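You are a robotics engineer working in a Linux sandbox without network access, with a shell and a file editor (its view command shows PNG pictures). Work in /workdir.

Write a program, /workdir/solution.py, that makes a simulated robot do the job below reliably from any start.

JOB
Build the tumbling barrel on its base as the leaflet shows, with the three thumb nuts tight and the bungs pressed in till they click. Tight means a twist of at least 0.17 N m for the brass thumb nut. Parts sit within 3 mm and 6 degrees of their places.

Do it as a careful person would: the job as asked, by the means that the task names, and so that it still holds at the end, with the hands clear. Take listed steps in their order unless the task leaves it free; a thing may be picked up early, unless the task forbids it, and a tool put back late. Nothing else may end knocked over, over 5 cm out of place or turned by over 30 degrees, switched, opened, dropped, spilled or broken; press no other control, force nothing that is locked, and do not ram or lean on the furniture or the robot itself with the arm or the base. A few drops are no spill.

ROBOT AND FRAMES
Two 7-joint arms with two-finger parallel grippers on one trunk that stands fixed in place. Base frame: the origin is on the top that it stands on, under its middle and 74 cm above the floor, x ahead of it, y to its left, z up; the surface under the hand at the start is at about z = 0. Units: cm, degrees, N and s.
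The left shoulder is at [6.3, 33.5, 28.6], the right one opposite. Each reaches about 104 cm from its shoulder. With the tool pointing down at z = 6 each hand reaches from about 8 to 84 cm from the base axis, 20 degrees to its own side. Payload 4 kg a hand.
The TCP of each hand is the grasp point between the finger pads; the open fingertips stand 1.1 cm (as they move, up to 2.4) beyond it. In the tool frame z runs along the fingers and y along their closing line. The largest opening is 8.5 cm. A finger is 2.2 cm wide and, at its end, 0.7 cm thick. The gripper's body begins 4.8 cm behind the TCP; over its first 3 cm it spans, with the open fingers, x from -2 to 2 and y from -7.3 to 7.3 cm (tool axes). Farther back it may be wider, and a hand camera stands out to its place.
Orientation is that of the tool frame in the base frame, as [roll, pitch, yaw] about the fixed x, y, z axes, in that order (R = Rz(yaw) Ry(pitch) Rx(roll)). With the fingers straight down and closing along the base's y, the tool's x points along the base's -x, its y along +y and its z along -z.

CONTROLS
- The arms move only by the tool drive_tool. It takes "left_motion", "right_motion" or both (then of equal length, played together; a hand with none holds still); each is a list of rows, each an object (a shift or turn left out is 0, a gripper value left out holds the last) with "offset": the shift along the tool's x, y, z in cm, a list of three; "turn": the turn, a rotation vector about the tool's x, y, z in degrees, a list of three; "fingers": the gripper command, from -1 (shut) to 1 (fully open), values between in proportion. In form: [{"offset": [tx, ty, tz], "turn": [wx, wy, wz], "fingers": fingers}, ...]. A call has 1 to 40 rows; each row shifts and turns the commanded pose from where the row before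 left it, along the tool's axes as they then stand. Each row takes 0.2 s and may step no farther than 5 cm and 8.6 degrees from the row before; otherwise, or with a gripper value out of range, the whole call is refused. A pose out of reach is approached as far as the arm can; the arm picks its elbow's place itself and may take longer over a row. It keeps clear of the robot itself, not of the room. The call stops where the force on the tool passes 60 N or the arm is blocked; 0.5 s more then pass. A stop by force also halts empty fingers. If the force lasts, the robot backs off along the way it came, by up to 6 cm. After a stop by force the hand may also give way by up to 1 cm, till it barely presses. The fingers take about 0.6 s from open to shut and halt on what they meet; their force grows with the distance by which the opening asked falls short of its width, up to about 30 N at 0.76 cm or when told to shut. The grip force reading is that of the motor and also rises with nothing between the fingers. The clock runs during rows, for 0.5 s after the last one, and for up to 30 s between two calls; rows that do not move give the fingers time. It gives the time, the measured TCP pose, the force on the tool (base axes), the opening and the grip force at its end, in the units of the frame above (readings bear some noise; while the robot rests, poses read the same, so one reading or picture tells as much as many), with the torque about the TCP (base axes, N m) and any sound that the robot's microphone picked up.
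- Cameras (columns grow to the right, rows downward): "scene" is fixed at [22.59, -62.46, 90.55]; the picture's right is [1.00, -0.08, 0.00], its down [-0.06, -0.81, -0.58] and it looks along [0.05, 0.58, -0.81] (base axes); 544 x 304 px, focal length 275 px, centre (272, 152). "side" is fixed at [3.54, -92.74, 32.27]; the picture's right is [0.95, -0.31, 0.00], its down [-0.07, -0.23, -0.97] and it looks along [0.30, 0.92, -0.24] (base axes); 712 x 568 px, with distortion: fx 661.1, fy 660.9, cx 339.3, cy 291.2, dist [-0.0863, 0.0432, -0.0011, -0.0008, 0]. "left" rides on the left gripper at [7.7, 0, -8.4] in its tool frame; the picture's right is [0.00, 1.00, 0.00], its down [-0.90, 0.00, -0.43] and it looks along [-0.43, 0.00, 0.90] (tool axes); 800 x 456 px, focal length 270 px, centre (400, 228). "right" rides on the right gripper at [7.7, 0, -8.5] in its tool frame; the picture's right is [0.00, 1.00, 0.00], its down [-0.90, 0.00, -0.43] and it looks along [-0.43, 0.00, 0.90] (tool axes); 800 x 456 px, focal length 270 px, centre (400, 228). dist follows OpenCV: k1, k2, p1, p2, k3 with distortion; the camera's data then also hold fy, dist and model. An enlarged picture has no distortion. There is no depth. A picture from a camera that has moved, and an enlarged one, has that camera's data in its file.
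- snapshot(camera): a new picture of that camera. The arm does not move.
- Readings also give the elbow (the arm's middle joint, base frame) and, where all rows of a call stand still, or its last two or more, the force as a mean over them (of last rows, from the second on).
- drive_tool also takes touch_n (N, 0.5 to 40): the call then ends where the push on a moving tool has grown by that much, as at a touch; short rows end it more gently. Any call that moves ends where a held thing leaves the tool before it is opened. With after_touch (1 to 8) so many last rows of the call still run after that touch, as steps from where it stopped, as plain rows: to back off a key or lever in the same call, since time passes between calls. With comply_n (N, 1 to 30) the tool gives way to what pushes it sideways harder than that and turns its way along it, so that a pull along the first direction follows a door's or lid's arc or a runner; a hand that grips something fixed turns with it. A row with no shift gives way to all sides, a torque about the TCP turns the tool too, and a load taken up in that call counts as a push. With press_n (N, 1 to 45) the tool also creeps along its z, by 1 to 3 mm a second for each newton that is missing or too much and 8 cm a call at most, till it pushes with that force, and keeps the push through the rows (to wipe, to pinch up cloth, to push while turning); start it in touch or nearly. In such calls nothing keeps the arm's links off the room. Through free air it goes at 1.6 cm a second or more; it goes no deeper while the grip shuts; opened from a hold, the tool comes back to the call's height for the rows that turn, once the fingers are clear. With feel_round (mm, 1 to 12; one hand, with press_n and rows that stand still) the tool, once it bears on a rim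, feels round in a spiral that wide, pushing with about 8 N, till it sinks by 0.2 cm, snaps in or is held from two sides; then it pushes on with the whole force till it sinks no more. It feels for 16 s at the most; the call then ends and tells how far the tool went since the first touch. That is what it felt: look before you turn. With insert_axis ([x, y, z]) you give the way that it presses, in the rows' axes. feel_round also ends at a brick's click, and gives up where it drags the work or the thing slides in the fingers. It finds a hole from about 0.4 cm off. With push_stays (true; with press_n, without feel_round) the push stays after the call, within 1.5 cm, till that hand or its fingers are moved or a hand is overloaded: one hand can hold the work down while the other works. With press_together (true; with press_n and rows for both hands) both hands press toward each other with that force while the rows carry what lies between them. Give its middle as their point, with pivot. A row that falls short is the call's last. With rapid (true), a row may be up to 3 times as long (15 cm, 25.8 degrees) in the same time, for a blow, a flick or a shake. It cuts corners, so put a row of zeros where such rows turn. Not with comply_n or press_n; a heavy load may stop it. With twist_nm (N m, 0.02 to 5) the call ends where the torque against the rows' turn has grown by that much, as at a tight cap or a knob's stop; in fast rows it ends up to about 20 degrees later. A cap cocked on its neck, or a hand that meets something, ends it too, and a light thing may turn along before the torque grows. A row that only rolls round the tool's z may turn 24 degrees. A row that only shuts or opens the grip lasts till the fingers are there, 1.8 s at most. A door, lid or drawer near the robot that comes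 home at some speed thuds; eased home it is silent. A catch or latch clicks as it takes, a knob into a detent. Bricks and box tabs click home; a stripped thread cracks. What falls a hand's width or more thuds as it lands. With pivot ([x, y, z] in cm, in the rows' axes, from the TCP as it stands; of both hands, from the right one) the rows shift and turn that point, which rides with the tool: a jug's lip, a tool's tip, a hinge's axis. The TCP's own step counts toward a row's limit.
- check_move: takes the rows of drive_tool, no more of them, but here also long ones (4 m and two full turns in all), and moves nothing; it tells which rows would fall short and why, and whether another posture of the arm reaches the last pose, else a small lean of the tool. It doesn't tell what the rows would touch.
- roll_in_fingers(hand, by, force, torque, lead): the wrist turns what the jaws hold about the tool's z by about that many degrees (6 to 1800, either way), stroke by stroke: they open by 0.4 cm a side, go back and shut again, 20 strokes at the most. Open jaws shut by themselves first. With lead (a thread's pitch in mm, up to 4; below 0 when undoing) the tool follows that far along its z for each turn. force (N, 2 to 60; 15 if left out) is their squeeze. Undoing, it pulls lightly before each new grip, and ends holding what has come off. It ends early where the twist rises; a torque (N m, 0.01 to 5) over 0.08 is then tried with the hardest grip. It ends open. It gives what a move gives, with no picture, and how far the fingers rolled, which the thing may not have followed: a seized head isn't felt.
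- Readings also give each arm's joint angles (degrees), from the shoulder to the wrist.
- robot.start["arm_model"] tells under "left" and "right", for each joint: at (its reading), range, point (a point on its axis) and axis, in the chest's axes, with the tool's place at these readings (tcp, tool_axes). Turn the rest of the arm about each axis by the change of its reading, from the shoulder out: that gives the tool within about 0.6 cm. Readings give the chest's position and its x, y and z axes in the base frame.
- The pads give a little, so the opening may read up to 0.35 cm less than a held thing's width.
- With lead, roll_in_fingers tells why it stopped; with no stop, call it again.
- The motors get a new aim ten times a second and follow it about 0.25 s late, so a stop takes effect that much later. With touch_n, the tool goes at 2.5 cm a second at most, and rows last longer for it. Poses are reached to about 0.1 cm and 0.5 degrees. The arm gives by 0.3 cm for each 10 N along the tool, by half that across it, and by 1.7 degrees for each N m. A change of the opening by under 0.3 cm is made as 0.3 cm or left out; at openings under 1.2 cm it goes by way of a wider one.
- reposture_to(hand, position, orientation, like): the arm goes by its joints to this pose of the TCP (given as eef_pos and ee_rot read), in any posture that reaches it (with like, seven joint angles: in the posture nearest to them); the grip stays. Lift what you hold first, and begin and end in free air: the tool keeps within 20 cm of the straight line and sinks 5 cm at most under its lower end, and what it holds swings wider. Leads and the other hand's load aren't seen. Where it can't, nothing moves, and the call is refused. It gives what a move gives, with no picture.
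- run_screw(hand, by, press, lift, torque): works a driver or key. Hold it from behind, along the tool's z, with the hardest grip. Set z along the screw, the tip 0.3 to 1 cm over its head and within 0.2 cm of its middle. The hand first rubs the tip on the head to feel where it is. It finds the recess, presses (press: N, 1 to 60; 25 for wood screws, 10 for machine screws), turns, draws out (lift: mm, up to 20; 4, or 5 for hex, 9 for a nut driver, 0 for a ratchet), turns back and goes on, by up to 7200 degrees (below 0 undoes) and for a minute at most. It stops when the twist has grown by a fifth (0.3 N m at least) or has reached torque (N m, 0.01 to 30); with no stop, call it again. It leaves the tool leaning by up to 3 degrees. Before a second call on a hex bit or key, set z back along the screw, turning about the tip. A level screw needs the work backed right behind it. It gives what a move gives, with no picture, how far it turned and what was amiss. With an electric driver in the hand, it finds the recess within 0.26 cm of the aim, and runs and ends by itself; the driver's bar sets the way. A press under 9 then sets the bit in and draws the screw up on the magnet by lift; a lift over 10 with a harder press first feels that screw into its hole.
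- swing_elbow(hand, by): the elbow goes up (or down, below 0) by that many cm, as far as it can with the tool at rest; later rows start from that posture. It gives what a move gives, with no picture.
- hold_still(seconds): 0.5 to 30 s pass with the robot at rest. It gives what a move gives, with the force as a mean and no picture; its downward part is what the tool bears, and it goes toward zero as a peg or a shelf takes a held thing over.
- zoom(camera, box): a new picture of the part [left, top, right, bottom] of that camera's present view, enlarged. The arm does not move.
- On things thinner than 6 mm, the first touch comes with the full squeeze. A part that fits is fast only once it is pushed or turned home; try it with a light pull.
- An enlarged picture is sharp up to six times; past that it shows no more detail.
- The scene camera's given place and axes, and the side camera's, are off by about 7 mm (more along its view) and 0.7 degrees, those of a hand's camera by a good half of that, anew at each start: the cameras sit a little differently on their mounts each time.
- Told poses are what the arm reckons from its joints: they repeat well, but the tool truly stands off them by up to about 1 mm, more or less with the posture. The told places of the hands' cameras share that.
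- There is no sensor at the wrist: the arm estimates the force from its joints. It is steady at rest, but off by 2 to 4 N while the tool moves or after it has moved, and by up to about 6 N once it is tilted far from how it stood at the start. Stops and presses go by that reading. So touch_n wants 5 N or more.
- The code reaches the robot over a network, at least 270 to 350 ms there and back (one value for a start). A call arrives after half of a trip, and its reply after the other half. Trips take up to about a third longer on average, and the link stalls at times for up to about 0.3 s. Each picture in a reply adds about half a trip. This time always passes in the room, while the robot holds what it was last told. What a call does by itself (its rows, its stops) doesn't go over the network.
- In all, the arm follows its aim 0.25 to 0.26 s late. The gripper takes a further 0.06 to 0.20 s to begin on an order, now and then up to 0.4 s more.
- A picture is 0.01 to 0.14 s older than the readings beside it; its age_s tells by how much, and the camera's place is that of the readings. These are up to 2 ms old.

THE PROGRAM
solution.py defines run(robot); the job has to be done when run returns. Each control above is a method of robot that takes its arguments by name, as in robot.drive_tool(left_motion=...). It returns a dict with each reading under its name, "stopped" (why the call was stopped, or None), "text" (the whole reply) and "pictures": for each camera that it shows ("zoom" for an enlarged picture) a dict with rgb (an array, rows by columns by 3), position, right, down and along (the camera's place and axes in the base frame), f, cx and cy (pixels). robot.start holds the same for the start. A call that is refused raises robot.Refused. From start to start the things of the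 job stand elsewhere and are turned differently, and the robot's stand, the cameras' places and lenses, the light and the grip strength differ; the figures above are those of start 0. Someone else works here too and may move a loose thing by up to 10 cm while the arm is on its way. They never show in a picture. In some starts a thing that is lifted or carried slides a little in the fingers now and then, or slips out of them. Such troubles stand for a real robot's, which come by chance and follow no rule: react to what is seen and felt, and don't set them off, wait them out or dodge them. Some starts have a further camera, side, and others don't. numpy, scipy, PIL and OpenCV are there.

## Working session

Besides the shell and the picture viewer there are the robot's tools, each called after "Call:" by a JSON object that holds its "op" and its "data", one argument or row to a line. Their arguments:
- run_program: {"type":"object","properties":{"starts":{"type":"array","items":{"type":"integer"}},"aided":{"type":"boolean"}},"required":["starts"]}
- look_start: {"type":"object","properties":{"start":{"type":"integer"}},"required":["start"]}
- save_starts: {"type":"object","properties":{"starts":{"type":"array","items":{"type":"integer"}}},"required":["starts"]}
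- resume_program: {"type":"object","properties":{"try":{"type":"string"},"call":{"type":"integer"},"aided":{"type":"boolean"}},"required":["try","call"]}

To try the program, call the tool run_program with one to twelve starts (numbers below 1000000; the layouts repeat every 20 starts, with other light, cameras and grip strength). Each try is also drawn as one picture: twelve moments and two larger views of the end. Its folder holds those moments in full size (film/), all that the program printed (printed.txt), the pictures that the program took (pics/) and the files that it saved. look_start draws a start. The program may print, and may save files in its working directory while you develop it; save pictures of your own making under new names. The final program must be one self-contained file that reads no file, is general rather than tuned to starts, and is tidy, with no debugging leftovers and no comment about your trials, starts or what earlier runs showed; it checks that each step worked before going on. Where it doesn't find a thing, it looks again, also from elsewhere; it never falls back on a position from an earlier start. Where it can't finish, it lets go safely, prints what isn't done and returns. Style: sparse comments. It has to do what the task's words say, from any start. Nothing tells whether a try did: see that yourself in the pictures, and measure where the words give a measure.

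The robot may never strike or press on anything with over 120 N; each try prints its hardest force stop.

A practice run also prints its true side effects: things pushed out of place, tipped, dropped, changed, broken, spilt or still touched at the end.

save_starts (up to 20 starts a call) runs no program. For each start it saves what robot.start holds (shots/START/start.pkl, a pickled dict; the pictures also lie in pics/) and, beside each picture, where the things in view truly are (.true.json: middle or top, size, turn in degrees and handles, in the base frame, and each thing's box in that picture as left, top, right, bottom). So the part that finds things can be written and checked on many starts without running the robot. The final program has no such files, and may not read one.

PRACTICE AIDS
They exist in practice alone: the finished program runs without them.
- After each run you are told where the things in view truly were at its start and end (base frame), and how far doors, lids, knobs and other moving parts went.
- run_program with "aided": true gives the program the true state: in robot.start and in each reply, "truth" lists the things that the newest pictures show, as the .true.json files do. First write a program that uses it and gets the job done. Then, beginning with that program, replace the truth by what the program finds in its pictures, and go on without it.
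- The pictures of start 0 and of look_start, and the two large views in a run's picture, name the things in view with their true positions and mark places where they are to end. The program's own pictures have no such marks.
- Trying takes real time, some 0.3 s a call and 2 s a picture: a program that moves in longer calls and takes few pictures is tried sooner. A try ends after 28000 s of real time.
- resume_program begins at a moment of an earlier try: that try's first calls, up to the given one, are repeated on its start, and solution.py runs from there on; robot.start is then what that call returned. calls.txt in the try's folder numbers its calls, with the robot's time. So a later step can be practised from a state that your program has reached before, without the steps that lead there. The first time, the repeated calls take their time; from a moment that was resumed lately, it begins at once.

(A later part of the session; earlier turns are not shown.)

```bash
cd /workdir && cat dev/src/e_job.py
```

```text
# ---------------------------------------------------------------- the job

CARRY = 17.8
PITCHES = (0, 10, -10, 20, -20, 30, -30)
STILL = (0.35, 0.35, 0.03, 0.3, 0.3, 1.5)
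SNUG = (0.5, 0.5, 0.4, 3, 3, 6)
NUDGES = [(0, 0), (0, 0), (0.12, 0), (-0.12, 0), (0, 0.12), (0, -0.12), (0.25, 0), (-0.25, 0)]


def circle(point, radius):
    return np.array([point + radius * unit(angle) for angle in range(0, 360, 30)])


class Job:
    def __init__(self, robot):
        self.arms = [Arm(robot, 'right'), Arm(robot, 'left')]
        self.arm, self.able = self.arms[0], []
        self.fixed = [Thing(COLUMN, raised(shift(*arm.shoulder), 0)) for arm in self.arms]
        self.built, self.loose = [], []

    @property
    def things(self):
        return self.fixed + self.built + self.loose

    def missing(self, kind):
        return sum(len(places) for other, places in STEPS if other is kind) - sum(thing.kind is kind for thing in self.things)

    def filled(self, kind, place):
        return any(part.kind is kind and apart(part.T, self.base.T @ place) < 1 for part in self.built)

    # ------------------------------------------------------------ moving

    def clearance(self, points, skip=None):
        return min(thing.distance(points) for thing in self.things if thing is not skip)

    def cost(self, arm, T, opening, part=None, lift=0.0, least=0.05, limit=np.inf):
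        """How awkward and how tight it is to bring the hand down to T from lift above it; infinite over the limit."""
        points = apply(T, hand_points(opening))
        if points[:, 2].min() < 0.03:
            return np.inf
        strain = max(arm.strain(T), arm.strain(shift(z=lift) @ T))
        if strain >= limit or part and part.distance(points) < 0.03:
            return np.inf
        clear = self.clearance(points, part)
        return strain + 2 * max(0, 1.2 - clear) if clear > least else np.inf

    def move(self, T, opening=None):
        """Takes the hand to T by the lowest clear way; with a load, it stays above T at the height of the way."""
        arm = self.arm
        points, cramped = hand_points(max(arm.opening, opening or 0)), arm.strain(arm.aim) == np.inf
        load = apply(arm.load.T, arm.load.kind.edges[::3, :3]) if arm.load else points[:0]
        for room, height, bulge in product((1.8, 0.7, 0.1), np.arange(min(arm.aim[2, 3], T[2, 3]), 48, 2), (0, -7, 7, -14)):
            way = arm.way(T, height, bulge)
            easy = [arm.strain(P) < np.inf for P in way[1:]]
            if all(easy) or cramped and easy[-1] and easy == sorted(easy):
                path = np.array([np.r_[apply(P, points), apply(P, load) - 1.2 * UP] for P in way])
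                path = np.linspace(path[:-1], path[1:], 3).reshape(-1, 3)
                if path[:, 2].min() > room and all(thing.distance(path) > room for thing in self.things):
                    return arm.go(*way, way[-1] if arm.load else T, opening=opening)
        raise Setback('there is no clear way')

    def rise(self):
        """Straight up and out of the work; there the arm may untwist."""
        arm = self.arm
        arm.drive([shift(z=2) @ arm.aim], step=1)
        arm.drive([raised(arm.aim, max(arm.aim[2, 3], 21))])
        if arm.twisted() and not arm.load:
            arm.drive([raised(arm.aim, max(arm.aim[2, 3], 27))])
            arm.reposture()

    def park(self):
        self.move(self.arm.home)
        if self.arm.twisted():
            self.arm.reposture()

    def use(self, arm):
        if arm is not self.arm:
            self.park()
            self.arm = arm

    # ------------------------------------------------------------ finding things

    def survey(self):
        for self.arm in self.arms:
            self.arm.go(raised(self.arm.aim, max(self.arm.aim[2, 3], 32)))
        self.park()
        views = []
        for arm in self.arms:
            self.use(arm)
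            for azimuth in np.array([-35, 0, 40]) * np.sign(arm.shoulder[1]):
                self.move(shift(*(arm.shoulder + 40 * unit(azimuth) + 13 * UP)) @ down(azimuth / 2, 8), 0.0)
                self.rise()
                views.append(arm.picture())
            (base, met), (rack, also) = sweep(BASE_TOPS, views, range(0, 120, 4)), sweep(RACK_TOPS, views, range(0, 360, 3))
            if met > 0.4 and also > 0.2:
                break
        else:
            raise Setback('the base and the rack are not to be seen')
        self.base = Thing(BASE, max((base @ rz(angle) for angle in BASE.turns), key=lambda T: T[:, 1] @ rack[:, 1]))
        self.built, self.able = [self.base], []
        self.furnish(rack)
        for arm in self.arms:
            if apart(self.base.T, shift(*arm.shoulder)) < 74:
                self.use(arm)
                self.calibrate()
        self.furnish(self.measure_rack())
        guesses = [(shift(y=y) @ self.leaflet.T, (2, 3, 0.05, 0.2, 0.5, 5), 0) for y in (-4, 0, 4)]
        self.leaflet.T, _ = best_fit(LEAFLET, guesses, views, [], placed(self.leaflet.T[:3, 3], self.station))
        for view in views:
            self.notice(view)

    def furnish(self, rack):
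        self.rack, self.station = Thing(RACK, rack), rack @ shift(y=-18)
        self.leaflet = Thing(LEAFLET, self.station @ shift(15.5, 1) @ rx(90))
        self.fixed[2:] = [self.rack, self.leaflet, Thing(FITTINGS, self.station)]
        self.loose = [Thing(kind, rack @ T) for kind, T in STOCK]

    def calibrate(self):
        arm, views = self.arm, []
        radial = self.base.T[:3, 3] - arm.shoulder
        azimuth, radius = heading(radial), norm(radial[:2])
        above = shift(*(self.base.T[:3, 3] + 22 * UP + (np.clip(radius, 33, 60) - radius) * unit(azimuth)))
        rim = np.r_[circle(self.base.at(0), 10.5), circle(self.base.at(0), 12)]
        for wrist, aside in ((90, 6), (0, -9), (0, 9), (-90, -6), (-45, 0), (45, 0)):
            self.move(above @ down(azimuth + wrist) @ shift(y=aside), WIDE)
            views.append(arm.picture(rim))
            if len(views) >= 4:
                shares, miss = calibrate(arm, views, self.base, self.things)
                if sum(share > 0.55 for share in shares) >= 4 and miss < 1.2:
                    arm.wood = np.median(np.concatenate([view.hues_at(rim[view.shows(rim, self.things)]) for view in views]), 0)
                    return self.able.append(arm)

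    def measure_rack(self):
        views, stocked = [], Thing(STOCKED, self.rack.T)
        for view in self.look_round(apply(self.rack.T, [0, 7, 11]), stocked.corners(), 14):
            views.append(view)
            if len(views) > 1:
                T, share = fit(stocked, views, (2, 2, 0.05, 0.1, 0.1, 4), pivot=stocked.T @ shift(y=7))
                if share > 0.45:
                    return T
        raise Setback('the rack is not to be made out')

    def look_round(self, point, frame, distance):
        """Views of a point from ever new sides, the easiest first; frame is what they are to show."""
        stands, sides = [], []
        for arm, yaw, pitch, more in product(self.able, range(0, 360, 30), (0, -20, 20, -40, 40), (0, 7, 14)):
            T = shift(*point) @ down(yaw, pitch) @ shift(z=-distance - more)
            stands.append((arm.strain(T) + abs(pitch) / 12 + more / 4 + 5 * (arm is not self.arm), arm, T))
        for cost, arm, T in sorted(stands, key=lambda stand: stand[0]):
            eye = (T @ MOUNT)[:3, 3]
            side = (eye - point) / norm(eye - point)
            if (cost < np.inf and all(side @ other < 0.9 for other in sides) and self.cost(arm, T, WIDE, least=2) < np.inf
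                    and not any(thing.hides(eye, np.array([point]))[0] for thing in self.things if thing.distance([point]) > 0)):
                with suppress(Setback):
                    self.use(arm)
                    self.move(T, WIDE)
                    sides.append(side)
                    yield arm.picture(frame)

    def sightings(self, kind, view):
        """Where patches of a kind's colour and size lie on the bench or on the barrel."""
        others, points = [thing for thing in self.things if thing in self.built or not thing.kind.hues], []
        for pixel, area in view.patches(kind):
            point = view.cast(pixel, 11.8 + kind.height / 2)
            if len(self.built) < 14 or norm((point - self.base.at())[:2]) > 9.7:
                point = view.cast(pixel, 0.2 + kind.height / 2)
            seen, on_bench = apply(inverse(view.camera), point), apply(inverse(self.station), point)[:2]
            area *= seen[2] ** 3 / norm(seen) / view.f ** 2 / (np.pi * kind.radius ** 2)
            if (0.3 < area < 1.8 and np.all((on_bench > BENCH[0]) & (on_bench < BENCH[1]))
                    and view.shows(point[None], [thing for thing in others if thing.kind not in (RACK, BASE)])[0]):
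                points.append(point)
        return points

    def notice(self, view, known=None):
        """Brings the list of the coloured parts up to date."""
        for kind in (PLATE, NUT, BUNG):
            points = self.sightings(kind, view)
            for part in [part for part in self.loose if part.kind is kind and part is not known]:
                others = [thing for thing in self.things if thing.kind is not kind]
                if all(norm(point - part.at()) > kind.radius for point in points) and view.shows(part.corners()[::9], others).all():
                    self.loose.remove(part)
            for point in points:
                if all(norm(part.at() - point) > 1.6 * kind.radius for part in self.things if part.kind is kind):
                    self.loose.append(Thing(kind, shift(*(point - (0.2 + kind.height / 2) * UP))))

    def search(self, kind, points):
        """Looks round each of the points for parts that aren't accounted for, and gives those it finds."""
        for point in points:
            known, views = list(self.loose), []
            for view in islice(self.look_round(point, np.r_[circle(point * [1, 1, 0], 17), [point]], 20), 4):
                views.append(view)
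                self.notice(view)
                if kind.hues and any(part.kind is kind and part not in known for part in self.loose):
                    break
            if not kind.hues and len(views) > 1:
                homes = [self.rack.T @ T for other, T in STOCK if other is kind]
                homes += [self.base.T @ T for other, places in STEPS if other is kind for T in places]
                homes = [T for T in homes if all(apart(T, part.T) > 1 for part in self.things if part.kind is kind)]
                guesses = [(T, SNUG, 0) for T in pick_out(kind, views, self.things)] + [(T, STILL, 0) for T in homes]
                T, share = best_fit(kind, guesses, views, self.things)
                if share > 0.4:
                    self.loose.append(Thing(kind, T))
            for part in [part for part in self.loose if part.kind is kind and part not in known]:
                if part in self.loose and self.examine(part):
                    yield part

    def examine(self, part):
        """Finds how a loose part lies from close views; False if it isn't there."""
        kind, views = part.kind, []
        self.loose.remove(part)
        around = np.r_[part.corners(), circle(part.at(), kind.radius + 2)]
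        top = np.r_[part.at()[:2], around[:, 2].max() - 1]
        for view in islice(self.look_round(top, around, 8 + max(kind.radius, kind.height / 2)), 4):
            views.append(view)
            for guesses in self.guesses(part, views) if len(views) > 1 else ():
                T, share = best_fit(kind, guesses, views, self.things)
                if share > 0.6 - 0.03 * len(views):
                    part.T, part.doubted = T, False
                    part.square_up()
                    self.loose.append(part)
                    self.notice(self.arm.picture(), part)
                    return True
        return False

    def guesses(self, part, views):
        """Lists of poses that a part may have, the likelier list first."""
        kind, half = part.kind, shift(z=-part.kind.height / 2)
        if not kind.hues:
            yield [(part.T, SNUG, 0), (part.T, (1.2, 1.2, 0.5, 6, 6, 15), 0.03)]
            return
        point = crossing(kind, views, part.at())
        if point is None:
            return
        if kind is PLATE:
            yield [(shift(*point[:2]) @ rz(yaw), (1.5, 1.5, 0.05, 0.3, 0.3, 12), 0) for yaw in range(0, 120, 20)]
            yield [(shift(*point) @ turn(12 * unit(side)) @ rz(yaw) @ half, (1.5, 1.5, 1.5, 10, 10, 22), 0)
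                   for side, yaw in product(range(0, 360, 60), (0, 40, 80))]
            return
        level = [(shift(*point) @ rx(flip) @ half, (0.45, 0.45, 0.5, 0.2, 0.2, 0.1), 0) for flip in (0, 180)]
        yield level + [(shift(*point) @ turn(tilt * unit(side)) @ half, (0.4, 0.4, 0.4, 22, 22, 0.1), 0.06)
                       for tilt, side in [(0, 0), *product((25, 70, 110, 155), range(0, 360, 45))]]

    def parts(self, kind):
        """Loose parts of a kind, each known to be there: one that fell, then the listed ones, then any on the bench."""
        dropped, self.arm.dropped = self.arm.dropped, None
        if dropped:
            yield from self.search(dropped.kind, [np.r_[dropped.at()[:2], 4]])
        for part in sorted((part for part in self.loose if part.kind is kind), key=lambda part: not part.doubted):
            if part in self.loose:
                if not (part.doubted or kind.hues) or self.examine(part):
                    yield part
                else:
                    yield from self.search(kind, [part.at()])
        for x, y in sorted(product((-24, 0, 24), (-48, -24, 0, 22, 40)), key=norm):
            if self.missing(kind) > 0:
                yield from self.search(kind, [apply(self.station, [x, y, 4])])

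    # ------------------------------------------------------------ taking parts

    def easiest_turn(self, arm, kind, G, goal, part=None):
        """The cost and the angle of the turn about the goal that best suits a hand at the pose G on the part."""
        best = np.inf, 0
        for angle in kind.turns:
            T = goal @ rz(angle) @ G
            extra = (kind is NUT) * abs(arm.polar(T)[3] - 80) / 20
            best = min(best, (extra + self.cost(arm, T, kind.width + 0.6, part, CARRY - goal[2, 3], limit=best[0] - extra), angle))
        return best

    def plan(self, part, goal):
        """The easiest way to take an upright part to the goal: the arm and its pose on the part, or None."""
        kind, best, plan = part.kind, np.inf, None
        for pitch, arm, yaw in product((0,) if kind in (NUT, BUNG) else PITCHES, self.able, kind.yaws):
            cost, G = abs(pitch) / 5 + 3.5 * (arm is not self.arm), kind.grasp(yaw, pitch)
            if cost < best:
                pick, angle = min((self.cost(arm, part.T @ rz(a) @ G, kind.width + 1.5, part, CARRY), a) for a in kind.turns)
                if cost + pick < best and (total := cost + pick + self.easiest_turn(arm, kind, G, goal, part)[0]) < best:
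                    best, plan = total, (arm, rz(angle) @ G)
        return plan

    def take(self, part, arm, G, width, slack=1.5):
        """Grips a part with the hand at the pose G on it, and lifts it a little."""
        self.use(arm)
        part.doubted, tips = True, (part.T @ G @ shift(z=TIP))[2, 3]
        self.move(shift(z=part.corners()[:, 2].max() + 2.5 - tips) @ part.T @ G, min(width + slack, WIDE))
        free = True
        for left in range(3, -1, -1):
            view = arm.picture(part.corners())
            T, share = fit(part, [view], STILL, self.things, shift(*part.T[:3, 3]))
            if share < 0.45:
                raise Setback(f'the {part.kind.name} has moved')
            part.T = T
            miss = inverse(view.tool) @ T @ G
            if norm(miss[:3, 3]) < (0.12 if free and left else 0.3):
                break
            if not (free and left):
                raise Setback('the fingers met something')
            free = arm.step(T @ G, view, touch_n=10)
        arm.grip(0.0)
        if abs(arm.opening - width) > 0.3:
            arm.grip(min(width + slack, WIDE))
            raise Setback('the grip failed')
        self.loose.remove(part)
        arm.load = Thing(part.kind, shift(x=miss[0, 3], z=miss[2, 3]) @ inverse(G))
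        arm.go(shift(z=2.5) @ arm.aim, step=0.8)

    def fetch(self, kind, place):
        """Takes a part so that it can go to its place, or brings one a step nearer to that."""
        goal, stuck = self.base.T @ place, None
        for part in self.parts(kind):
            if part.is_at(goal) and kind not in (NUT, BUNG):
                self.loose.remove(part)
                return self.built.append(part)
            if lean(part.T) < 5 and (plan := self.plan(part, goal)):
                return self.take(part, *plan, kind.width)
            if self.restage(part, (spot for spot in self.spots(part) if self.plan(Thing(kind, spot), goal))):
                return None
            stuck = stuck or part
        if not stuck:
            raise Trouble(f'no {kind.name} is to be found')
        for part in sorted(self.loose, key=lambda part: norm(part.at() - stuck.at())):
            if part is not stuck and norm(part.at() - stuck.at()) < 15 and self.restage(part, self.spots(part)):
                return None
        raise Trouble(f'no {kind.name} is within reach')

    def spots(self, part):
        """Free places on the bench, the handiest first."""
        kind, found, given = part.kind, [], []
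        for x, y in product(range(-28, 30, 4), range(-50, 40, 4)):
            T = self.station @ shift(x, y)
            area = np.concatenate([circle(T[:3, 3], r) for r in np.linspace(0, kind.radius + 2 + kind.height / 3, 4)])
            strain = min(arm.strain(T @ kind.grasp(heading(T[:3, 3] - arm.shoulder), 0)) + 3 * (arm is not self.arm) for arm in self.able)
            if strain < np.inf and self.clearance(area, part) > 2:
                found.append((strain + apart(T, part.T) / 15, T))
        for _, T in sorted(found, key=lambda spot: spot[0]):
            if all(apart(T, other) > 7 for other in given):
                given.append(T)
                yield T

    def pinches(self, part):
        """Ways to pinch a part as it lies and to turn it about the fingers' closing line, the plainest first:
        cost, the hand's turn on the part, the width, the part's turn when it is put down."""
        kind, found = part.kind, []
        rolls = {0: 0} if kind is PLATE else {0: 0, 90: 25, 270: 25} if kind.hues else {0: 0, 180: 0, 90: 25, 270: 25}
        for (yaw, width), spin, angle, roll in product(kind.holds.items(), kind.turns, range(0, 360, 15), rolls):
            F = part.T @ rz(spin + yaw) @ ry(angle)
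            first, last = 180 - lean(F), abs(wrap(angle + roll + 180))
            if first < 62 and last < 80 and abs(F[2, 1]) < 0.5:
                found.append(((first / 25) ** 2 + (last / 45) ** 2 + 10 * abs(F[2, 1]) + rolls[roll],
                              rz(spin + yaw) @ ry(angle), width, ry(roll) @ rz(-spin - yaw)))
        return sorted(found, key=lambda pinch: pinch[0])

    def restage(self, part, spots):
        """Puts a part on one of the spots to be taken anew: upright if that can be done in one go, else on its side."""
        kind, spots, best, plan = part.kind, list(islice(spots, 7)), np.inf, None
        for (cost, R, width, rest), arm, station in product(self.pinches(part), self.able, kind.stations):
            cost += 3 * (arm is not self.arm)
            if cost >= best:
                continue
            F = part.T @ shift(z=station) @ R
            for depth in (1.2, 0.8, 0.55, 0.33, 0.18, 0.0)[:4 if len(kind.turns) > 2 else 6]:
                T = shift(z=abs(F[2, 2]) + 0.8 * abs(F[2, 0]) - depth) @ F @ shift(z=1 - tip(width))
                pick = cost + 1.2 - depth + self.cost(arm, T, min(width + 1.1, WIDE), part, 12, limit=best - cost)
                if pick < best:
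                    break
            else:
                continue
            G, rest = inverse(part.T) @ T, raised(rest, -apply(rest, kind.corners)[:, 2].min())
            for (rank, spot), yaw in product(enumerate(spots), range(0, 360, 30)):
                goal, total = spot @ rz(yaw) @ rest, pick + rank / 5
                total += self.cost(arm, goal @ G, min(width + 0.8, WIDE), Thing(kind, goal), 10, limit=best - total)
                if total < best and self.clearance(apply(goal, kind.corners), part) > 1:
                    best, plan = total, (arm, G, width, goal)
        if plan:
            self.take(part, *plan[:3], 1.1)
            self.set_down(plan[3])
        return plan

    def set_down(self, goal):
        arm = self.arm
        self.move(shift(z=2) @ goal @ inverse(arm.load.T))
        for height in (0.8, -0.4):
            view = arm.picture(apply(arm.T, arm.load.corners()))
            self.fit_load(view)
            arm.step(shift(z=height) @ goal @ inverse(arm.load.T), view, touch_n=6)
        self.loose.append(self.let_go())
        self.rise()

    def let_go(self):
        arm = self.arm
        part, arm.load = Thing(arm.load.kind, arm.T @ arm.load.T), None
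        arm.grip(min(arm.opening + 0.7, WIDE))
        part.doubted = True
        return part

    # ------------------------------------------------------------ mounting parts

    def fit_load(self, view):
        """Finds how the part lies in the fingers: as before, or slid down, or swung too."""
        load, size = self.arm.load, self.arm.load.kind.height / 10
        T, pivot = view.tool @ load.T, placed(apply(view.tool, UP), rz(heading(view.tool[:3, 1]) - 90))
        guesses = [(T, (0.1 * size, 0.06, 0.1 * size, 0.3, 0.7, 0.3), 0),
                   (shift(z=-1.2 * size ** 0.5) @ T, (0.15 * size, 0.06, 1.3 * size ** 0.5, 0.3, 1.5, 0.3), 0.05),
                   (shift(z=-0.4) @ T, (0.5 * size, 0.1, 1.3 * size ** 0.5, 0.5, 6 / size ** 0.5, 0.5), 0.1)]
        T, share = best_fit(load.kind, guesses, [view], self.things, pivot)
        if share > 0.4:
            load.T = inverse(view.tool) @ T

    def follow_base(self, view, others=()):
        """Keeps track of the base, which stands loose, by itself or by the plate on it."""
        anchor = next((part for part in self.built if part.kind is PLATE), self.base)
        guesses = [(anchor.T, (0.25, 0.25, 0.02, 0.05, 0.05, 0.5), 0), (anchor.T, (1.5, 1.5, 0.02, 0.05, 0.05, 8), 0.12)]
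        T, share = best_fit(anchor.kind, guesses, [view], [*(thing for thing in self.things if thing is not anchor), *others])
        if share > 0.45:
            change = raised(shift(*T[:3, 3]) @ rz(heading(T[:, 0])), anchor.T[2, 3]) @ inverse(anchor.T)
            for part in self.built:
                part.T = change @ part.T
        return share

    def watch(self, place):
        """Looks at the held part and its place. Returns the view and the pose that the part is to reach."""
        arm, kind = self.arm, self.arm.load.kind
        view = arm.picture(np.r_[apply(arm.T, arm.load.corners()), circle((self.base.T @ place)[:3, 3], 5)])
        self.fit_load(view)
        held = [Thing(kind, view.tool @ arm.load.T)]
        if kind is not PLATE:
            self.follow_base(view, held)
        goal = self.base.T @ place
        if kind in (TUBE, NUT):
            rod = Thing(ROD, raised(goal, 0))
            T, share = fit(rod, [view], (0.25, 0.25, 0.01, 0.01, 0.01, 0.1), held + self.built[1:])
            if share > 0.5:
                goal = shift(*(T[:2, 3] - rod.T[:2, 3])) @ goal
        return view, goal

    def insert(self, place):
        arm, kind = self.arm, self.arm.load.kind
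        place = place @ rz(self.easiest_turn(arm, kind, inverse(arm.load.T), self.base.T @ place)[1])
        goal = self.base.T @ place
        aside = shift(*(0.8 * (kind in (VANE, STAVE)) * unit(heading(goal[:3, 3] - self.base.T[:3, 3]))))
        self.move(aside @ shift(z=kind.entry + 3) @ goal @ inverse(arm.load.T))
        view, goal = self.watch(place)
        if (view.tool @ arm.load.T)[2, 3] > goal[2, 3] + kind.entry + 6:
            arm.step(aside @ shift(z=kind.entry + 3) @ goal @ inverse(arm.load.T), view, touch_n=10)
            view, goal = self.watch(place)
        seat = {NUT: self.screw_on, BUNG: self.press_in}.get(kind, self.slide_in)
        for nudge in NUDGES:
            for _ in range(3):
                free = arm.step(shift(z=kind.entry + 0.6) @ goal @ inverse(arm.load.T), view, touch_n=10)
                view, goal = self.watch(place)
                if free and abs((view.tool @ arm.load.T)[2, 3] - goal[2, 3] - kind.entry - 0.6) < 0.4:
                    break
            if seat(place, view, shift(*(arm.T[:3, :2] @ nudge)[:2]) @ goal):
                return self.check(kind, place)
            view, goal = self.watch(place)
        raise Setback(f'the {kind.name} does not go in')

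    def slide_in(self, place, view, goal):
        arm = self.arm
        for force in (10, 22):
            arm.step(shift(z=-0.2) @ goal @ inverse(arm.load.T), view, touch_n=force)
            view, goal = self.watch(place)
            short = (view.tool @ arm.load.T)[2, 3] - goal[2, 3]
            if short < 0.35:
                return self.let_go()
            if short > arm.load.kind.entry - 0.3:
                break
        return None

    def screw_on(self, place, view, goal):
        arm = self.arm
        arm.step(goal @ inverse(arm.load.T), view, touch_n=6)
        start, arm.load = shift(*goal[:3, 3]) @ down(heading(arm.aim[:, 0])), None
        for angle in (300, 900, 900, 900, 900):
            if arm.roll(angle):
                return True
            arm.go(*arm.way(raised(start, arm.T[2, 3]), 0))
        raise Setback('the nut does not get tight')

    def press_in(self, place, view, goal):
        arm = self.arm
        arm.step(goal @ inverse(arm.load.T), view, touch_n=6)
        arm.drive([arm.aim] * 8, press_n=25, feel_round=3)
        arm.aim = arm.T
        return 'snap' in arm.reply.get('heard', '') and self.let_go()

    def check(self, kind, place):
        """Looks at a part that was let go at its place."""
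        arm, part = self.arm, Thing(kind, self.base.T @ place)
        arm.drive([shift(z=2) @ arm.aim], step=1)
        arm.drive([shift(z=kind.height - kind.level) @ arm.aim], step=3)
        view = arm.picture(np.r_[part.corners(), circle(part.at(0), 5)])
        if kind is not PLATE:
            self.follow_base(view, [part])
        goal = part.T = self.base.T @ place
        tilt = kind.height / 8
        part.T, share = fit(part, [view], (0.2, 0.2, 0.05, tilt, tilt, 1), self.things, goal)
        self.rise()
        self.loose.append(part)
        if not (share > 0.5 and part.is_at(goal) or self.examine(part) and part.is_at(goal)):
            arm.dropped = None if part in self.loose else part
            raise Setback(f'the {kind.name} does not sit in its place')
        self.loose.remove(part)
        self.built.append(part)
        if kind is PLATE:
            self.base.T = raised(part.T @ inverse(place), 0)

    def mount(self, kind, place):
        for _ in range(20):
            try:
                self.insert(place) if self.arm.load else self.fetch(kind, place)
            except Setback as setback:
                print(f'{kind.name}: {setback}')
                with suppress(Setback):
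                    self.rise()
            if self.filled(kind, place):
                return
        raise Trouble(f'a {kind.name} could not be mounted')

    def build(self):
        self.survey()
        for kind, places in STEPS:
            for place in places:
                self.mount(kind, place)


def run(robot):
    job = Job(robot)
    try:
        job.build()
        print('The barrel is built.')
    except (Trouble, Setback) as trouble:
        print(f'Not done: {trouble}.')
    with suppress(Setback):
        job.park()
```

```bash
cd /workdir && cat dev/dbg.py dev/mock.py dev/data.py dev/show.py dev/x5.py
```

```text
import pickle as _pk, time as _time, traceback as _tb
np.set_printoptions(suppress=True, precision=2, linewidth=250)
_TRUTH, _CALLS, _TAG, _JOB = [None], [0], [''], [None]
def _wrap(robot):
    for name in ('drive_tool', 'reposture_to', 'roll_in_fingers', 'snapshot', 'zoom', 'hold_still'):
        def make(f, name):
            def g(**kw):
                r = f(**kw)
                _CALLS[0] += 1
                if 'truth' in r: _TRUTH[0] = r['truth']
                if 'clock' in r and name not in ('snapshot', 'zoom'):
                    h = kw.get('hand') or ('left' if 'left_motion' in kw else 'right')
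                    extra = [l[:110] for l in r['text'].split('\n') if not l.startswith(('left_', 'right_', 'chest', 'clock', 'left joints', 'right joints', 'truth', 'head pan', 'stops so far'))]
                    opts = {k: v for k, v in kw.items() if k not in ('left_motion', 'right_motion', 'hand', 'position', 'orientation', 'like')}
                    _log('  #%d %.0f %s %s' % (_CALLS[0], r['clock'], h[0], name[:5]), len(kw.get(h + '_motion', [])), opts or '', np.array(r[h + '_eef_pos']), np.array(r[h + '_ee_rot']), 'F', np.array(r[h + '_ft_force']), 'op', r[h + '_opening'], 'q', np.round(r[h + '_joint angles']).astype(int), extra or '')
                return r
            return g
        setattr(robot, name, make(getattr(robot, name), name))
def _log(*a):
    with open('log.txt', 'a') as f: print(*a, file=f)
def _dump(name, d):
    with open(name, 'ab') as f: _pk.dump(d, f)
_vi = View.__init__
def _vinit(self, arm, picture):
    _vi(self, arm, picture)
    d = {k: v for k, v in picture.items() if k != 'rgb'}
    job = _JOB[0]
    d.update(png=cv2.imencode('.jpg', np.asarray(picture['rgb'])[:, :, ::-1], [cv2.IMWRITE_JPEG_QUALITY, 96, cv2.IMWRITE_JPEG_SAMPLING_FACTOR, cv2.IMWRITE_JPEG_SAMPLING_FACTOR_444])[1],
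             hand=arm.name, opening=arm.opening, tag=_TAG[0], truth=_TRUTH[0], call=_CALLS[0], error=arm.error, T=arm.T, wood=arm.wood,
             world={k: [(t.kind.name, t.T) for t in getattr(job, k)] for k in ('fixed', 'built', 'loose')} if job else None)
    self.call = _CALLS[0]
    _dump('views.pkl', d)
View.__init__ = _vinit
def _pose(T): return '%s yaw %.1f lean %.1f' % (T[:3, 3], heading(T[:, 0]), lean(T))
def _true(kind, T):
    if not _TRUTH[0]: return ''
    c = apply(T, [0, 0, kind.height / 2])
    t = min((t for t in _TRUTH[0] if kind.name in t['name']), key=lambda t: norm(np.array(t['centre']) - c), default=None)
    return 'ERR %s tilt %s' % (c - t['centre'], t['tilt']) if t and norm(np.array(t['centre']) - c) < 4 else ''
_fit, _best, _depth = fit, best_fit, [0]
def fit(thing, views, spread, others=(), pivot=None):
    T, share = _fit(thing, views, spread, others, pivot)
    _dump('fits.pkl', dict(calls=[v.call for v in views], kind=thing.kind.name, T0=thing.T, spread=spread, T=T, share=share, pivot=pivot, tag=_TAG[0], errors=[v.arm.error for v in views],
                           others=[(o.kind.name, o.T) for o in others if o is not thing]))
    if _depth[0]: _SH.append(share)
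    elif _TAG[0] != 'calibrate': _log('    fit', [v.call for v in views], _TAG[0], thing.kind.name, '%.2f' % share, _pose(T), 'moved', T[:3, 3] - thing.T[:3, 3], _true(thing.kind, T))
    return T, share
_SH = []
def best_fit(kind, guesses, views, others, pivot=None):
    _depth[0] += 1; _SH.clear()
    T, share = _best(kind, guesses, views, others, pivot)
    _depth[0] -= 1
    _log('    best', [v.call for v in views], _TAG[0], kind.name, '%.2f' % share, np.array(_SH[:8]), _pose(T), 'moved', T[:3, 3] - guesses[0][0][:3, 3], _true(kind, T))
    return T, share
def _trace(name):
    f = getattr(Job, name)
    def g(self, *a, **k):
        old, _TAG[0], _JOB[0] = _TAG[0], name, self
        show = lambda x: x.name if isinstance(x, (Kind, Arm)) else x.kind.name + ' ' + _pose(x.T) if isinstance(x, Thing) else _pose(x) if isinstance(x, np.ndarray) and x.shape == (4, 4) else ''
        if name not in ('watch',): _log('>' if name != 'mount' else '=====', name, *map(show, a), 'cpu %.0f' % _time.process_time())
        try:
            r = f(self, *a, **k)
            if name == 'calibrate': _log('  error', self.arm.error[:3, 3], rotation(self.arm.error), 'base', _pose(self.base.T), self.arm.wood, [a.name for a in self.able])
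            if name in ('examine', 'restage'): _log('  ->', name, bool(r), 'cpu %.0f' % _time.process_time())
            if name == 'survey': _log('  loose', [(t.kind.name, t.T[:2, 3].round(1).tolist()) for t in self.loose[13:]])
            if name == 'watch': _log('  watch off', (r[0].tool @ self.arm.load.T)[:3, 3] - r[1][:3, 3], 'rot', rotation(r[0].tool @ self.arm.load.T @ inverse(r[1])))
            return r
        except (Setback, Trouble) as e:
            _log('!!!', name, type(e).__name__, e); raise
        finally:
            _TAG[0] = old
    setattr(Job, name, g)
for _n in ('survey', 'calibrate', 'measure_rack', 'examine', 'take', 'restage', 'set_down', 'watch', 'insert', 'slide_in', 'screw_on', 'press_in', 'check', 'mount', 'inspect', 'recover', 'right'):
    if hasattr(Job, _n): _trace(_n)
_search = Job.search
def _s(self, kind, points):
    _log('> search', kind.name, np.array(points), 'cpu %.0f' % _time.process_time()); _TAG[0] = 'search'
    yield from _search(self, kind, points)
Job.search = _s
_run = run
def run(robot):
    _wrap(robot)
    try:
        _run(robot)
    finally:
        if _TRUTH[0]: _log('ALL', [(t['name'][-5:], t['centre'], t['tilt']) for t in _TRUTH[0]])
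"""Offline stand-in for the robot: exact kinematics, flat-shaded pictures, crude contact. For logic checks only."""
import sys, os, pickle, glob, json, time, types, numpy as np, cv2
sys.path.insert(0, '/workdir/dev')
from data import LAY, trueB
from scipy.spatial.transform import Rotation
def load(*extra):
    src = ''.join(open(f).read() for f in sorted(glob.glob('/workdir/dev/src/*.py')) + list(extra))
    path = '/workdir/tmp/_mock%d.py' % os.getpid(); open(path, 'w').write(src)
    m = types.ModuleType('m'); exec(compile(src, path, 'exec'), m.__dict__); return m
COL = dict(axle=(170, 170, 175), vane=(45, 70, 140), stave=(190, 140, 90), tube=(160, 160, 165), plate=(80, 125, 85), nut=(170, 130, 25), bung=(235, 105, 35),
           base=(25, 25, 25), rack=(105, 115, 125), leaflet=(215, 205, 190), fittings=(110, 120, 130), column=(200, 200, 200), finger=(35, 35, 35))
class Mock:
    class Refused(Exception): pass
    def __init__(self, S, n, loose):
        self.S, self.start = S, pickle.load(open(f'/workdir/shots/{n % 20}/start.pkl', 'rb'))
        self.A = {h: S.Arm(self, h) for h in ('left', 'right')}
        self.T = {h: a.T for h, a in self.A.items()}; self.op = dict(left=8.52, right=8.52); self.held = dict(left=None, right=None)
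        self.q = {h: a.q for h, a in self.A.items()}
        B = S.shift(*trueB(n)); self.base = S.Thing(S.BASE, B); K = B @ S.shift(0, 18)
        self.fixed = [self.base, S.Thing(S.RACK, K), S.Thing(S.LEAFLET, pickle.load(open('/workdir/dev/leaflet.pkl', 'rb'))[n % 20]), S.Thing(S.FITTINGS, B)]
        self.parts = [S.Thing(k, K @ T) for k, T in S.STOCK] + [S.Thing(k, B @ S.shift(x, y, .4 * (8 < x < 13.7 and -39 < y < -11.5)) @ S.rz(17 * x)) for k, x, y in loose]
        self.clock, self.rolled, self.hook, self.rng = 0, 0, None, np.random.default_rng(n)
        self.err = {h: S.shift(*self.rng.normal(0, .2, 3)) @ S.turn(self.rng.normal(0, .3, 3)) for h in self.A}
        self.worst = []
    def reply(self, **more):
        r = dict(clock=self.clock, stopped=None, text='')
        for h, T in self.T.items():
            q = self.A[h].joints(T); self.q[h] = self.q[h] if q is None else q
            r.update({h + '_eef_pos': T[:3, 3].tolist(), h + '_ee_rot': Rotation.from_matrix(T[:3, :3]).as_euler('xyz', degrees=True).tolist(), h + '_joint angles': self.q[h].tolist(),
                      h + '_opening': self.op[h], h + '_ft_force': [0, 0, 0]})
        r['truth'] = [dict(name=p.kind.name, centre=p.at().round(2).tolist(), tilt=round(self.S.lean(p.T))) for p in self.parts]
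        r.update(more); return r
    def floor(self, p):
        S = self.S; l = S.apply(S.inverse(self.base.T), p.T[:3, 3])
        for k, places in S.STEPS:
            for P in places:
                if k is p.kind and S.norm(P[:2, 3] - l[:2]) < .5: return P[2, 3] + (.55 if k is S.NUT else .3 if k is S.BUNG and not getattr(p, 'snapped', 0) else 0)
        return 0
    def drive_tool(self, left_motion=None, right_motion=None, touch_n=None, press_n=None, feel_round=None):
        S = self.S; h = 'left' if left_motion else 'right'; rows = left_motion or right_motion
        assert 1 <= len(rows) <= 40
        for row in rows:
            assert S.norm(row['offset']) <= 5 and S.norm(row['turn']) <= 8.6
            self.clock += .2
            T = self.T[h] @ S.shift(*row['offset']) @ S.turn(row['turn'])
            if self.A[h].joints(T) is None or self.A[h].joints(T)[3] > 147: return self.reply(text='out of reach')
            p = self.held[h]
            if p:
                P = T @ S.inverse(self.T[h]) @ p.T; low = S.apply(P, p.kind.corners)[:, 2].min() - self.floor(S.Thing(p.kind, P))
                if press_n: p.snapped = 1; p.T = S.raised(p.T, 10.9); return self.reply(heard='snap')
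                if low < -.04 and P[2, 3] < p.T[2, 3] - 1e-6:
                    up = S.shift(z=-low); self.T[h], p.T = up @ T, up @ P
                    return self.reply(stopped='touch', text='as far along as the tool got')
                p.T = P
                if self.hook and self.hook(self, h, p):
                    self.T[h] = T; self.held[h] = None; self.op[h] = 0; return self.reply(stopped='the held thing left the tool', text='the held thing left the tool', heard='thud')
            self.T[h] = T
            pts = S.apply(T, S.hand_points(self.op[h]))
            for t in self.fixed + self.parts:
                if t is not p and t.kind is not S.NUT and t.distance(pts) < -.05: self.worst.append((round(self.clock), t.kind.name, round(t.distance(pts), 2)))
            if 'fingers' in row:
                want = (row['fingers'] + 1) * 4.26; self.held[h] = None
                if want < self.op[h]:
                    for t in self.parts:
                        line = S.apply(T, [[x, y, z] for x in (-.8, -.4, 0, .4, .8) for z in S.tip(max(self.op[h] - 1.1, 0)) - np.array([.05, .25, .6, 1.2, 1.9]) for y in np.arange(-self.op[h] / 2, self.op[h] / 2, .02)])
                        loc = S.apply(S.inverse(t.T), line); inside = np.any([s.beyond(loc).max(1) < 0 for s in t.kind.solids], 0)
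                        if inside.any():
                            y = S.apply(S.inverse(T), line[inside])[:, 1]
                            if np.ptp(y) > want: want = np.ptp(y); self.held[h] = t; t.T = S.shift(*(-(y.max() + y.min()) / 2 * T[:3, 1])) @ t.T; break
                elif p and self.floor(p) == 0: self.settle(p)
                self.op[h] = float(round(want, 2))
        return self.reply()
    def settle(self, p):
        S = self.S
        if S.lean(p.T) < (3 if p.kind.height > 5 else 60): p.T = S.shift(*p.T[:2, 3]) @ S.rz(S.heading(p.T[:, 0]))
        p.T = S.shift(z=-p.corners()[:, 2].min()) @ p.T
    def reposture_to(self, hand, **k): return self.reply()
    def roll_in_fingers(self, hand, by, **k):
        S = self.S; p = self.held[hand] or self.nut; self.nut = p; self.held[hand] = None; self.op[hand] = 3.7; self.clock += by / 14
        drop = min(by / 3600, p.T[2, 3] - 11.6); p.T = S.shift(z=-drop) @ p.T; self.T[hand] = S.shift(z=-drop) @ self.T[hand] @ S.rz(150)
        return self.reply(text='the twist at the wrist rose to the torque asked for' if p.T[2, 3] < 11.601 else '')
    def hold_still(self, seconds): return self.reply()
    def snapshot(self, camera): return self.reply(pictures={camera: self.render(camera, [0, 0, 800, 456])})
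    def zoom(self, camera, box): return self.reply(pictures={'zoom': self.render(camera, box)})
    def render(self, h, box):
        S = self.S; told = self.T[h] @ S.MOUNT; C = told @ self.err[h]; k = 800 / (box[2] - box[0]); f = S.FOCAL * k; c = (S.CENTRE - box[:2]) * k
        u, v = np.meshgrid((np.arange(800) + .5 - c[0]) / f, (np.arange(456) + .5 - c[1]) / f); u, v = u.astype(np.float32), v.astype(np.float32)
        im = np.zeros((456, 800, 3), np.float32); inv = np.zeros((456, 800), np.float32); W = S.inverse(C)
        def face(P, col):
            P = S.apply(W, P); n = np.cross(P[1] - P[0], P[2] - P[0]); d = n @ P[0]
            if d >= 0: return
            Q = []
            for a, b in zip(P, np.roll(P, -1, 0)):
                if a[2] > 1: Q.append(a)
                if (a[2] > 1) != (b[2] > 1): Q.append(a + (b - a) * (1 - a[2]) / (b[2] - a[2]))
            if len(Q) < 3: return
            Q = np.array(Q); px = c - .5 + f * Q[:, :2] / Q[:, 2:]
            x0, y0 = np.clip(px.min(0), 0, [800, 456]).astype(int); x1, y1 = np.clip(px.max(0) + 2, 0, [800, 456]).astype(int)
            if x1 <= x0 or y1 <= y0: return
            X, Y = np.arange(x0, x1, dtype=np.float32)[None], np.arange(y0, y1, dtype=np.float32)[:, None]; m = np.ones((y1 - y0, x1 - x0), bool)
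            for a, b in zip(px, np.roll(px, -1, 0)): m &= (b[0] - a[0]) * (Y - a[1]) - (b[1] - a[1]) * (X - a[0]) <= 0
            z = (n[0] * u[y0:y1, x0:x1] + n[1] * v[y0:y1, x0:x1] + n[2]) / d; m &= z > inv[y0:y1, x0:x1]
            inv[y0:y1, x0:x1][m] = z[m]; nw = C[:3, :3] @ n / S.norm(n)
            im[y0:y1, x0:x1][m] = np.array(col) * (.68 + .3 * nw[2] + .17 * nw[0] + .1 * nw[1])
        face(np.array([[-10, -150, 0], [80, -150, 0], [80, 100, 0], [-10, 100, 0.]]), (200, 150, 100))
        for t in self.fixed + self.parts + S.fingers(self.T[h], self.op[h]):
            for i, s in enumerate(t.kind.solids):
                col = (230, 230, 230) if t.kind is S.BASE and (i == 0 or s.high > 5) else COL[t.kind.name]
                lo, hi = np.split(S.apply(t.T, s.corners), 2)
                if S.norm(lo[0] - lo[1]) < 1e-9: continue
                face(hi, col); face(lo[::-1], col)
                for j in range(len(lo)): face(np.array([lo[j - 1], lo[j], hi[j], hi[j - 1]]), col)
            if t.kind is S.LEAFLET:
                for h0 in (9.8, 18.8): face(S.apply(t.T, [(h0 + d) * S.unit(60) + .01 * S.unit(150) + [0, 0, z] for d, z in ((0, -21), (0, 21), (.15, 21), (.15, -21))]), (60, 60, 60))
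            holes = {'plate': [(r, 1.6, d * S.unit(a)) for a in S.THIRDS for r, d in ((.45, 8.5), (1.05, 3.6))], 'nut': [(.4, 1.5, 0)]}.get(t.kind.name, [])
            for r, z, at in holes: face(S.apply(t.T, [at + r * S.unit(a) + [0, 0, z + .005] for a in range(0, 360, 15)]), (30, 30, 30))
        im = cv2.GaussianBlur(im, (0, 0), .7) + self.rng.normal(0, 1.5, im.shape).astype(np.float32)
        return dict(rgb=np.clip(im, 0, 255).astype(np.uint8), position=told[:3, 3].tolist(), right=told[:3, 0].tolist(), down=told[:3, 1].tolist(), along=told[:3, 2].tolist(), f=f, cx=c[0], cy=c[1])
LOOSE = pickle.load(open('/workdir/dev/loose.pkl', 'rb'))
for n, more in {2: ' b20,-42', 9: ' p-14,-26', 14: ' n6,-28', 16: ' n-12.3,-41.1', 18: ' n12,-28 p-14,-26'}.items(): LOOSE[n] += more
def make(S, n):
    return Mock(S, n, [({'n': S.NUT, 'b': S.BUNG, 'p': S.PLATE}[w[0]], *map(float, w[1:].split(','))) for w in LOOSE.get(n % 20, LOOSE[0]).split()])
def workdir(name):
    d = '/workdir/runs/mock_%s' % name; os.makedirs(d, exist_ok=True); os.chdir(d)
    for f in glob.glob('*'): os.remove(f)
def dropper(which):
    """Lets the first part of each kind named fall when it is 9 cm from where it was taken; it lands flat nearby."""
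    first, done = {}, set()
    def hook(r, h, p):
        S = r.S; first.setdefault(id(p), p.at())
        if p.kind.name not in which or p.kind.name in done or S.norm((p.at() - first[id(p)])[:2]) < 9: return False
        done.add(p.kind.name); c = p.at(); rng = r.rng
        for k in range(500):
            tilt = {'nut': rng.choice([90, 180]), 'bung': rng.choice([111, 60]), 'plate': 0}.get(p.kind.name, rng.choice([90, -90]))
            T = S.shift(*(c[:2] + rng.normal(0, 3 + k / 30, 2))) @ S.rz(rng.uniform(0, 360)) @ S.rx(tilt) @ S.shift(z=-p.kind.height / 2)
            p.T = S.shift(z=-S.apply(T, p.kind.corners)[:, 2].min()) @ T
            pts = S.apply(p.T, p.kind.edges[:, :3])
            if all(t.distance(pts) > .5 for t in r.fixed + r.parts if t is not p): break
        S._log('DROPPED', p.kind.name, p.at(), p.T[:3, 2]); return True
    return hook
if __name__ == '__main__':
    n = int(sys.argv[1]); workdir(n); S = load('/workdir/dev/dbg.py'); r = make(S, n); t = time.time(); r.hook = dropper(sys.argv[2:])
    S.run(r); print(n, 'clock %.0f real %.0f' % (r.clock, time.time() - t), r.worst[:10])
import pickle,glob,sys,numpy as np,cv2
sys.path.insert(0,'/workdir')
np.set_printoptions(suppress=True,precision=2,linewidth=200)
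def recs(run):
    out=[]
    with open(glob.glob('/workdir/runs/'+run)[0]+'/views.pkl','rb') as f:
        while True:
            try: d=pickle.load(f)
            except EOFError: break
            d['rgb']=cv2.imdecode(d['png'],1)[:,:,::-1].copy(); out.append(d)
    return out
def module(*names):
    import types
    src=''.join(open(f).read() for f in sorted(glob.glob('/workdir/dev/src/*.py')))
    open('/workdir/tmp/_mod.py','w').write(src)
    m=types.ModuleType('m'); exec(compile(src,'/workdir/tmp/_mod.py','exec'),m.__dict__); return m
class Rb: pass
def arms(S,n=0):
    r=Rb(); r.start=pickle.load(open(f'/workdir/shots/{n%20}/start.pkl','rb'))
    return {h:S.Arm(r,h) for h in ('left','right')}
def view(S,A,d):
    a=A[d['hand']]; a.opening=d['opening']; v=S.View(a,d); v.rec=d; return v
def grid(ims,cols,out,scale=1):
    ims=[cv2.resize(np.clip(i,0,255).astype(np.uint8),None,fx=scale,fy=scale,interpolation=cv2.INTER_AREA if scale<1 else cv2.INTER_CUBIC) for i in ims]
    h=max(i.shape[0] for i in ims); w=max(i.shape[1] for i in ims)
    M=np.zeros(((len(ims)+cols-1)//cols*h,cols*w,3),np.uint8)
    for k,i in enumerate(ims): M[k//cols*h:k//cols*h+i.shape[0],k%cols*w:k%cols*w+i.shape[1]]=i if i.ndim==3 else i[...,None]
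    cv2.imwrite('/workdir/tmp/'+out,M[:,:,::-1])
LAY={0:(0,0),1:(5,-30),2:(0,-65),3:(0,-10),4:(0,-25),5:(5,0),6:(5,-10),7:(5,-20),8:(0,-10),9:(0,-25),10:(5,-5),11:(5,0),12:(5,-10),13:(5,10),14:(5,-20),15:(5,-10),16:(-5,-10),17:(5,-10),18:(0,-25),19:(5,-10)}
def trueB(n): return np.array([31.5+LAY[n%20][0],LAY[n%20][1],0.])
def draw(v,things,others=(),col=(0,255,0),im=None):
    im=np.clip(v.rgb,0,255).astype(np.uint8).copy() if im is None else im
    for t in things:
        p,d=v.outline(t,[o for o in others if o is not t])
        for x,y in v.project(p@t.T[:3,:3].T+t.T[:3,3]): cv2.circle(im,(int(x*16),int(y*16)),20,col,-1,cv2.LINE_AA,4)
    return im
def kinds(S): return {k.name:k for k in vars(S).values() if isinstance(k,S.Kind)}
def things(S,l):
    K=kinds(S); return [S.Thing(K[n],T) for n,T in l]
def job_at(S,n,rec):
    r=Rb(); r.start=pickle.load(open(f'/workdir/shots/{n%20}/start.pkl','rb')); J=S.Job(r)
    for k in ('fixed','built','loose'): setattr(J,k,things(S,rec['world'][k]))
    J.base=J.built[0]; J.rack=J.fixed[2]; J.station=J.rack.T@S.shift(y=-18); J.arm=next(a for a in J.arms if a.name==rec['hand'])
    J.able=[a for a in J.arms if S.apart(J.base.T,S.shift(*a.shoulder))<74]
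    J.arm.T=J.arm.aim=rec['T']; J.arm.error=rec['error']; J.arm.wood=rec['wood']; J.arm.opening=rec['opening']; J.arm.q=J.arm.joints(rec['T'])
    return J
def fits(run):
    out=[]
    with open(glob.glob('/workdir/runs/'+run)[0]+'/fits.pkl','rb') as f:
        while True:
            try: out.append(pickle.load(f))
            except EOFError: return out
"""show.py run out cols scale call... : the views of these calls with the best fits drawn"""
import sys; sys.path.insert(0,'/workdir/dev')
from data import *
run,out,cols,scale=sys.argv[1:5]; calls=[int(c) for c in sys.argv[5:] if c.isdigit()]; raw='raw' in sys.argv
S=module(); n=int(run.split('start')[1].split('_')[0]) if 'start' in run else int(run.split('_')[1]); A=arms(S,n); R={d['call']:d for d in recs(run) if d['call'] in calls}; F=fits(run); K=kinds(S); ims=[]
for c in calls:
    d=R[c]; v=view(S,A,d); A[d['hand']].error=d['error']; im=d['rgb'].copy(); best={}
    for f in F:
        if c in f['calls'] and f['share']>best.get(f['kind'],{'share':-1})['share']: best[f['kind']]=f
    if not raw:
        for f,col in zip(best.values(),[(0,255,0),(255,0,255),(0,255,255),(255,255,0),(255,0,0)]*3):
            t=S.Thing(K[f['kind']],f['T']); im=draw(v,[t],things(S,f['others']),col,im)
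    cv2.putText(im,str(c),(5,25),0,0.8,(255,255,255),2); ims.append(im)
grid(ims,int(cols),out,float(scale))

def run(robot):
    _wrap(robot)
    arm = Arm(robot, 'right')
    arm.aim = arm.T
    P = shift(36.77, -6.27, 15.6) @ down(89)
    def show(tag):
        print(tag, arm.T[:3, 3], rotation(inverse(P) @ arm.T), arm.reply['right_ft_force'], arm.reply.get('heard'), arm.reply['stopped'], [l for l in arm.reply['text'].split('\n') if 'since' in l])
    arm.go(P)
    arm.drive([shift(0, 0, -0.9) @ P], step=0.2, touch_n=6); show('touch')
    arm.drive([arm.aim] * 8, press_n=25, feel_round=4); show('feel')
    arm.picture(apply(arm.T, [[3, 3, 3], [-3, -3, 3]]))
    arm.aim = arm.T
    for k in range(2):
        arm.drive([arm.aim] * 8, press_n=25); show('press'); arm.aim = raised(arm.aim, arm.T[2, 3])
    arm.picture(apply(arm.T, [[3, 3, 3], [-3, -3, 3]]))
```

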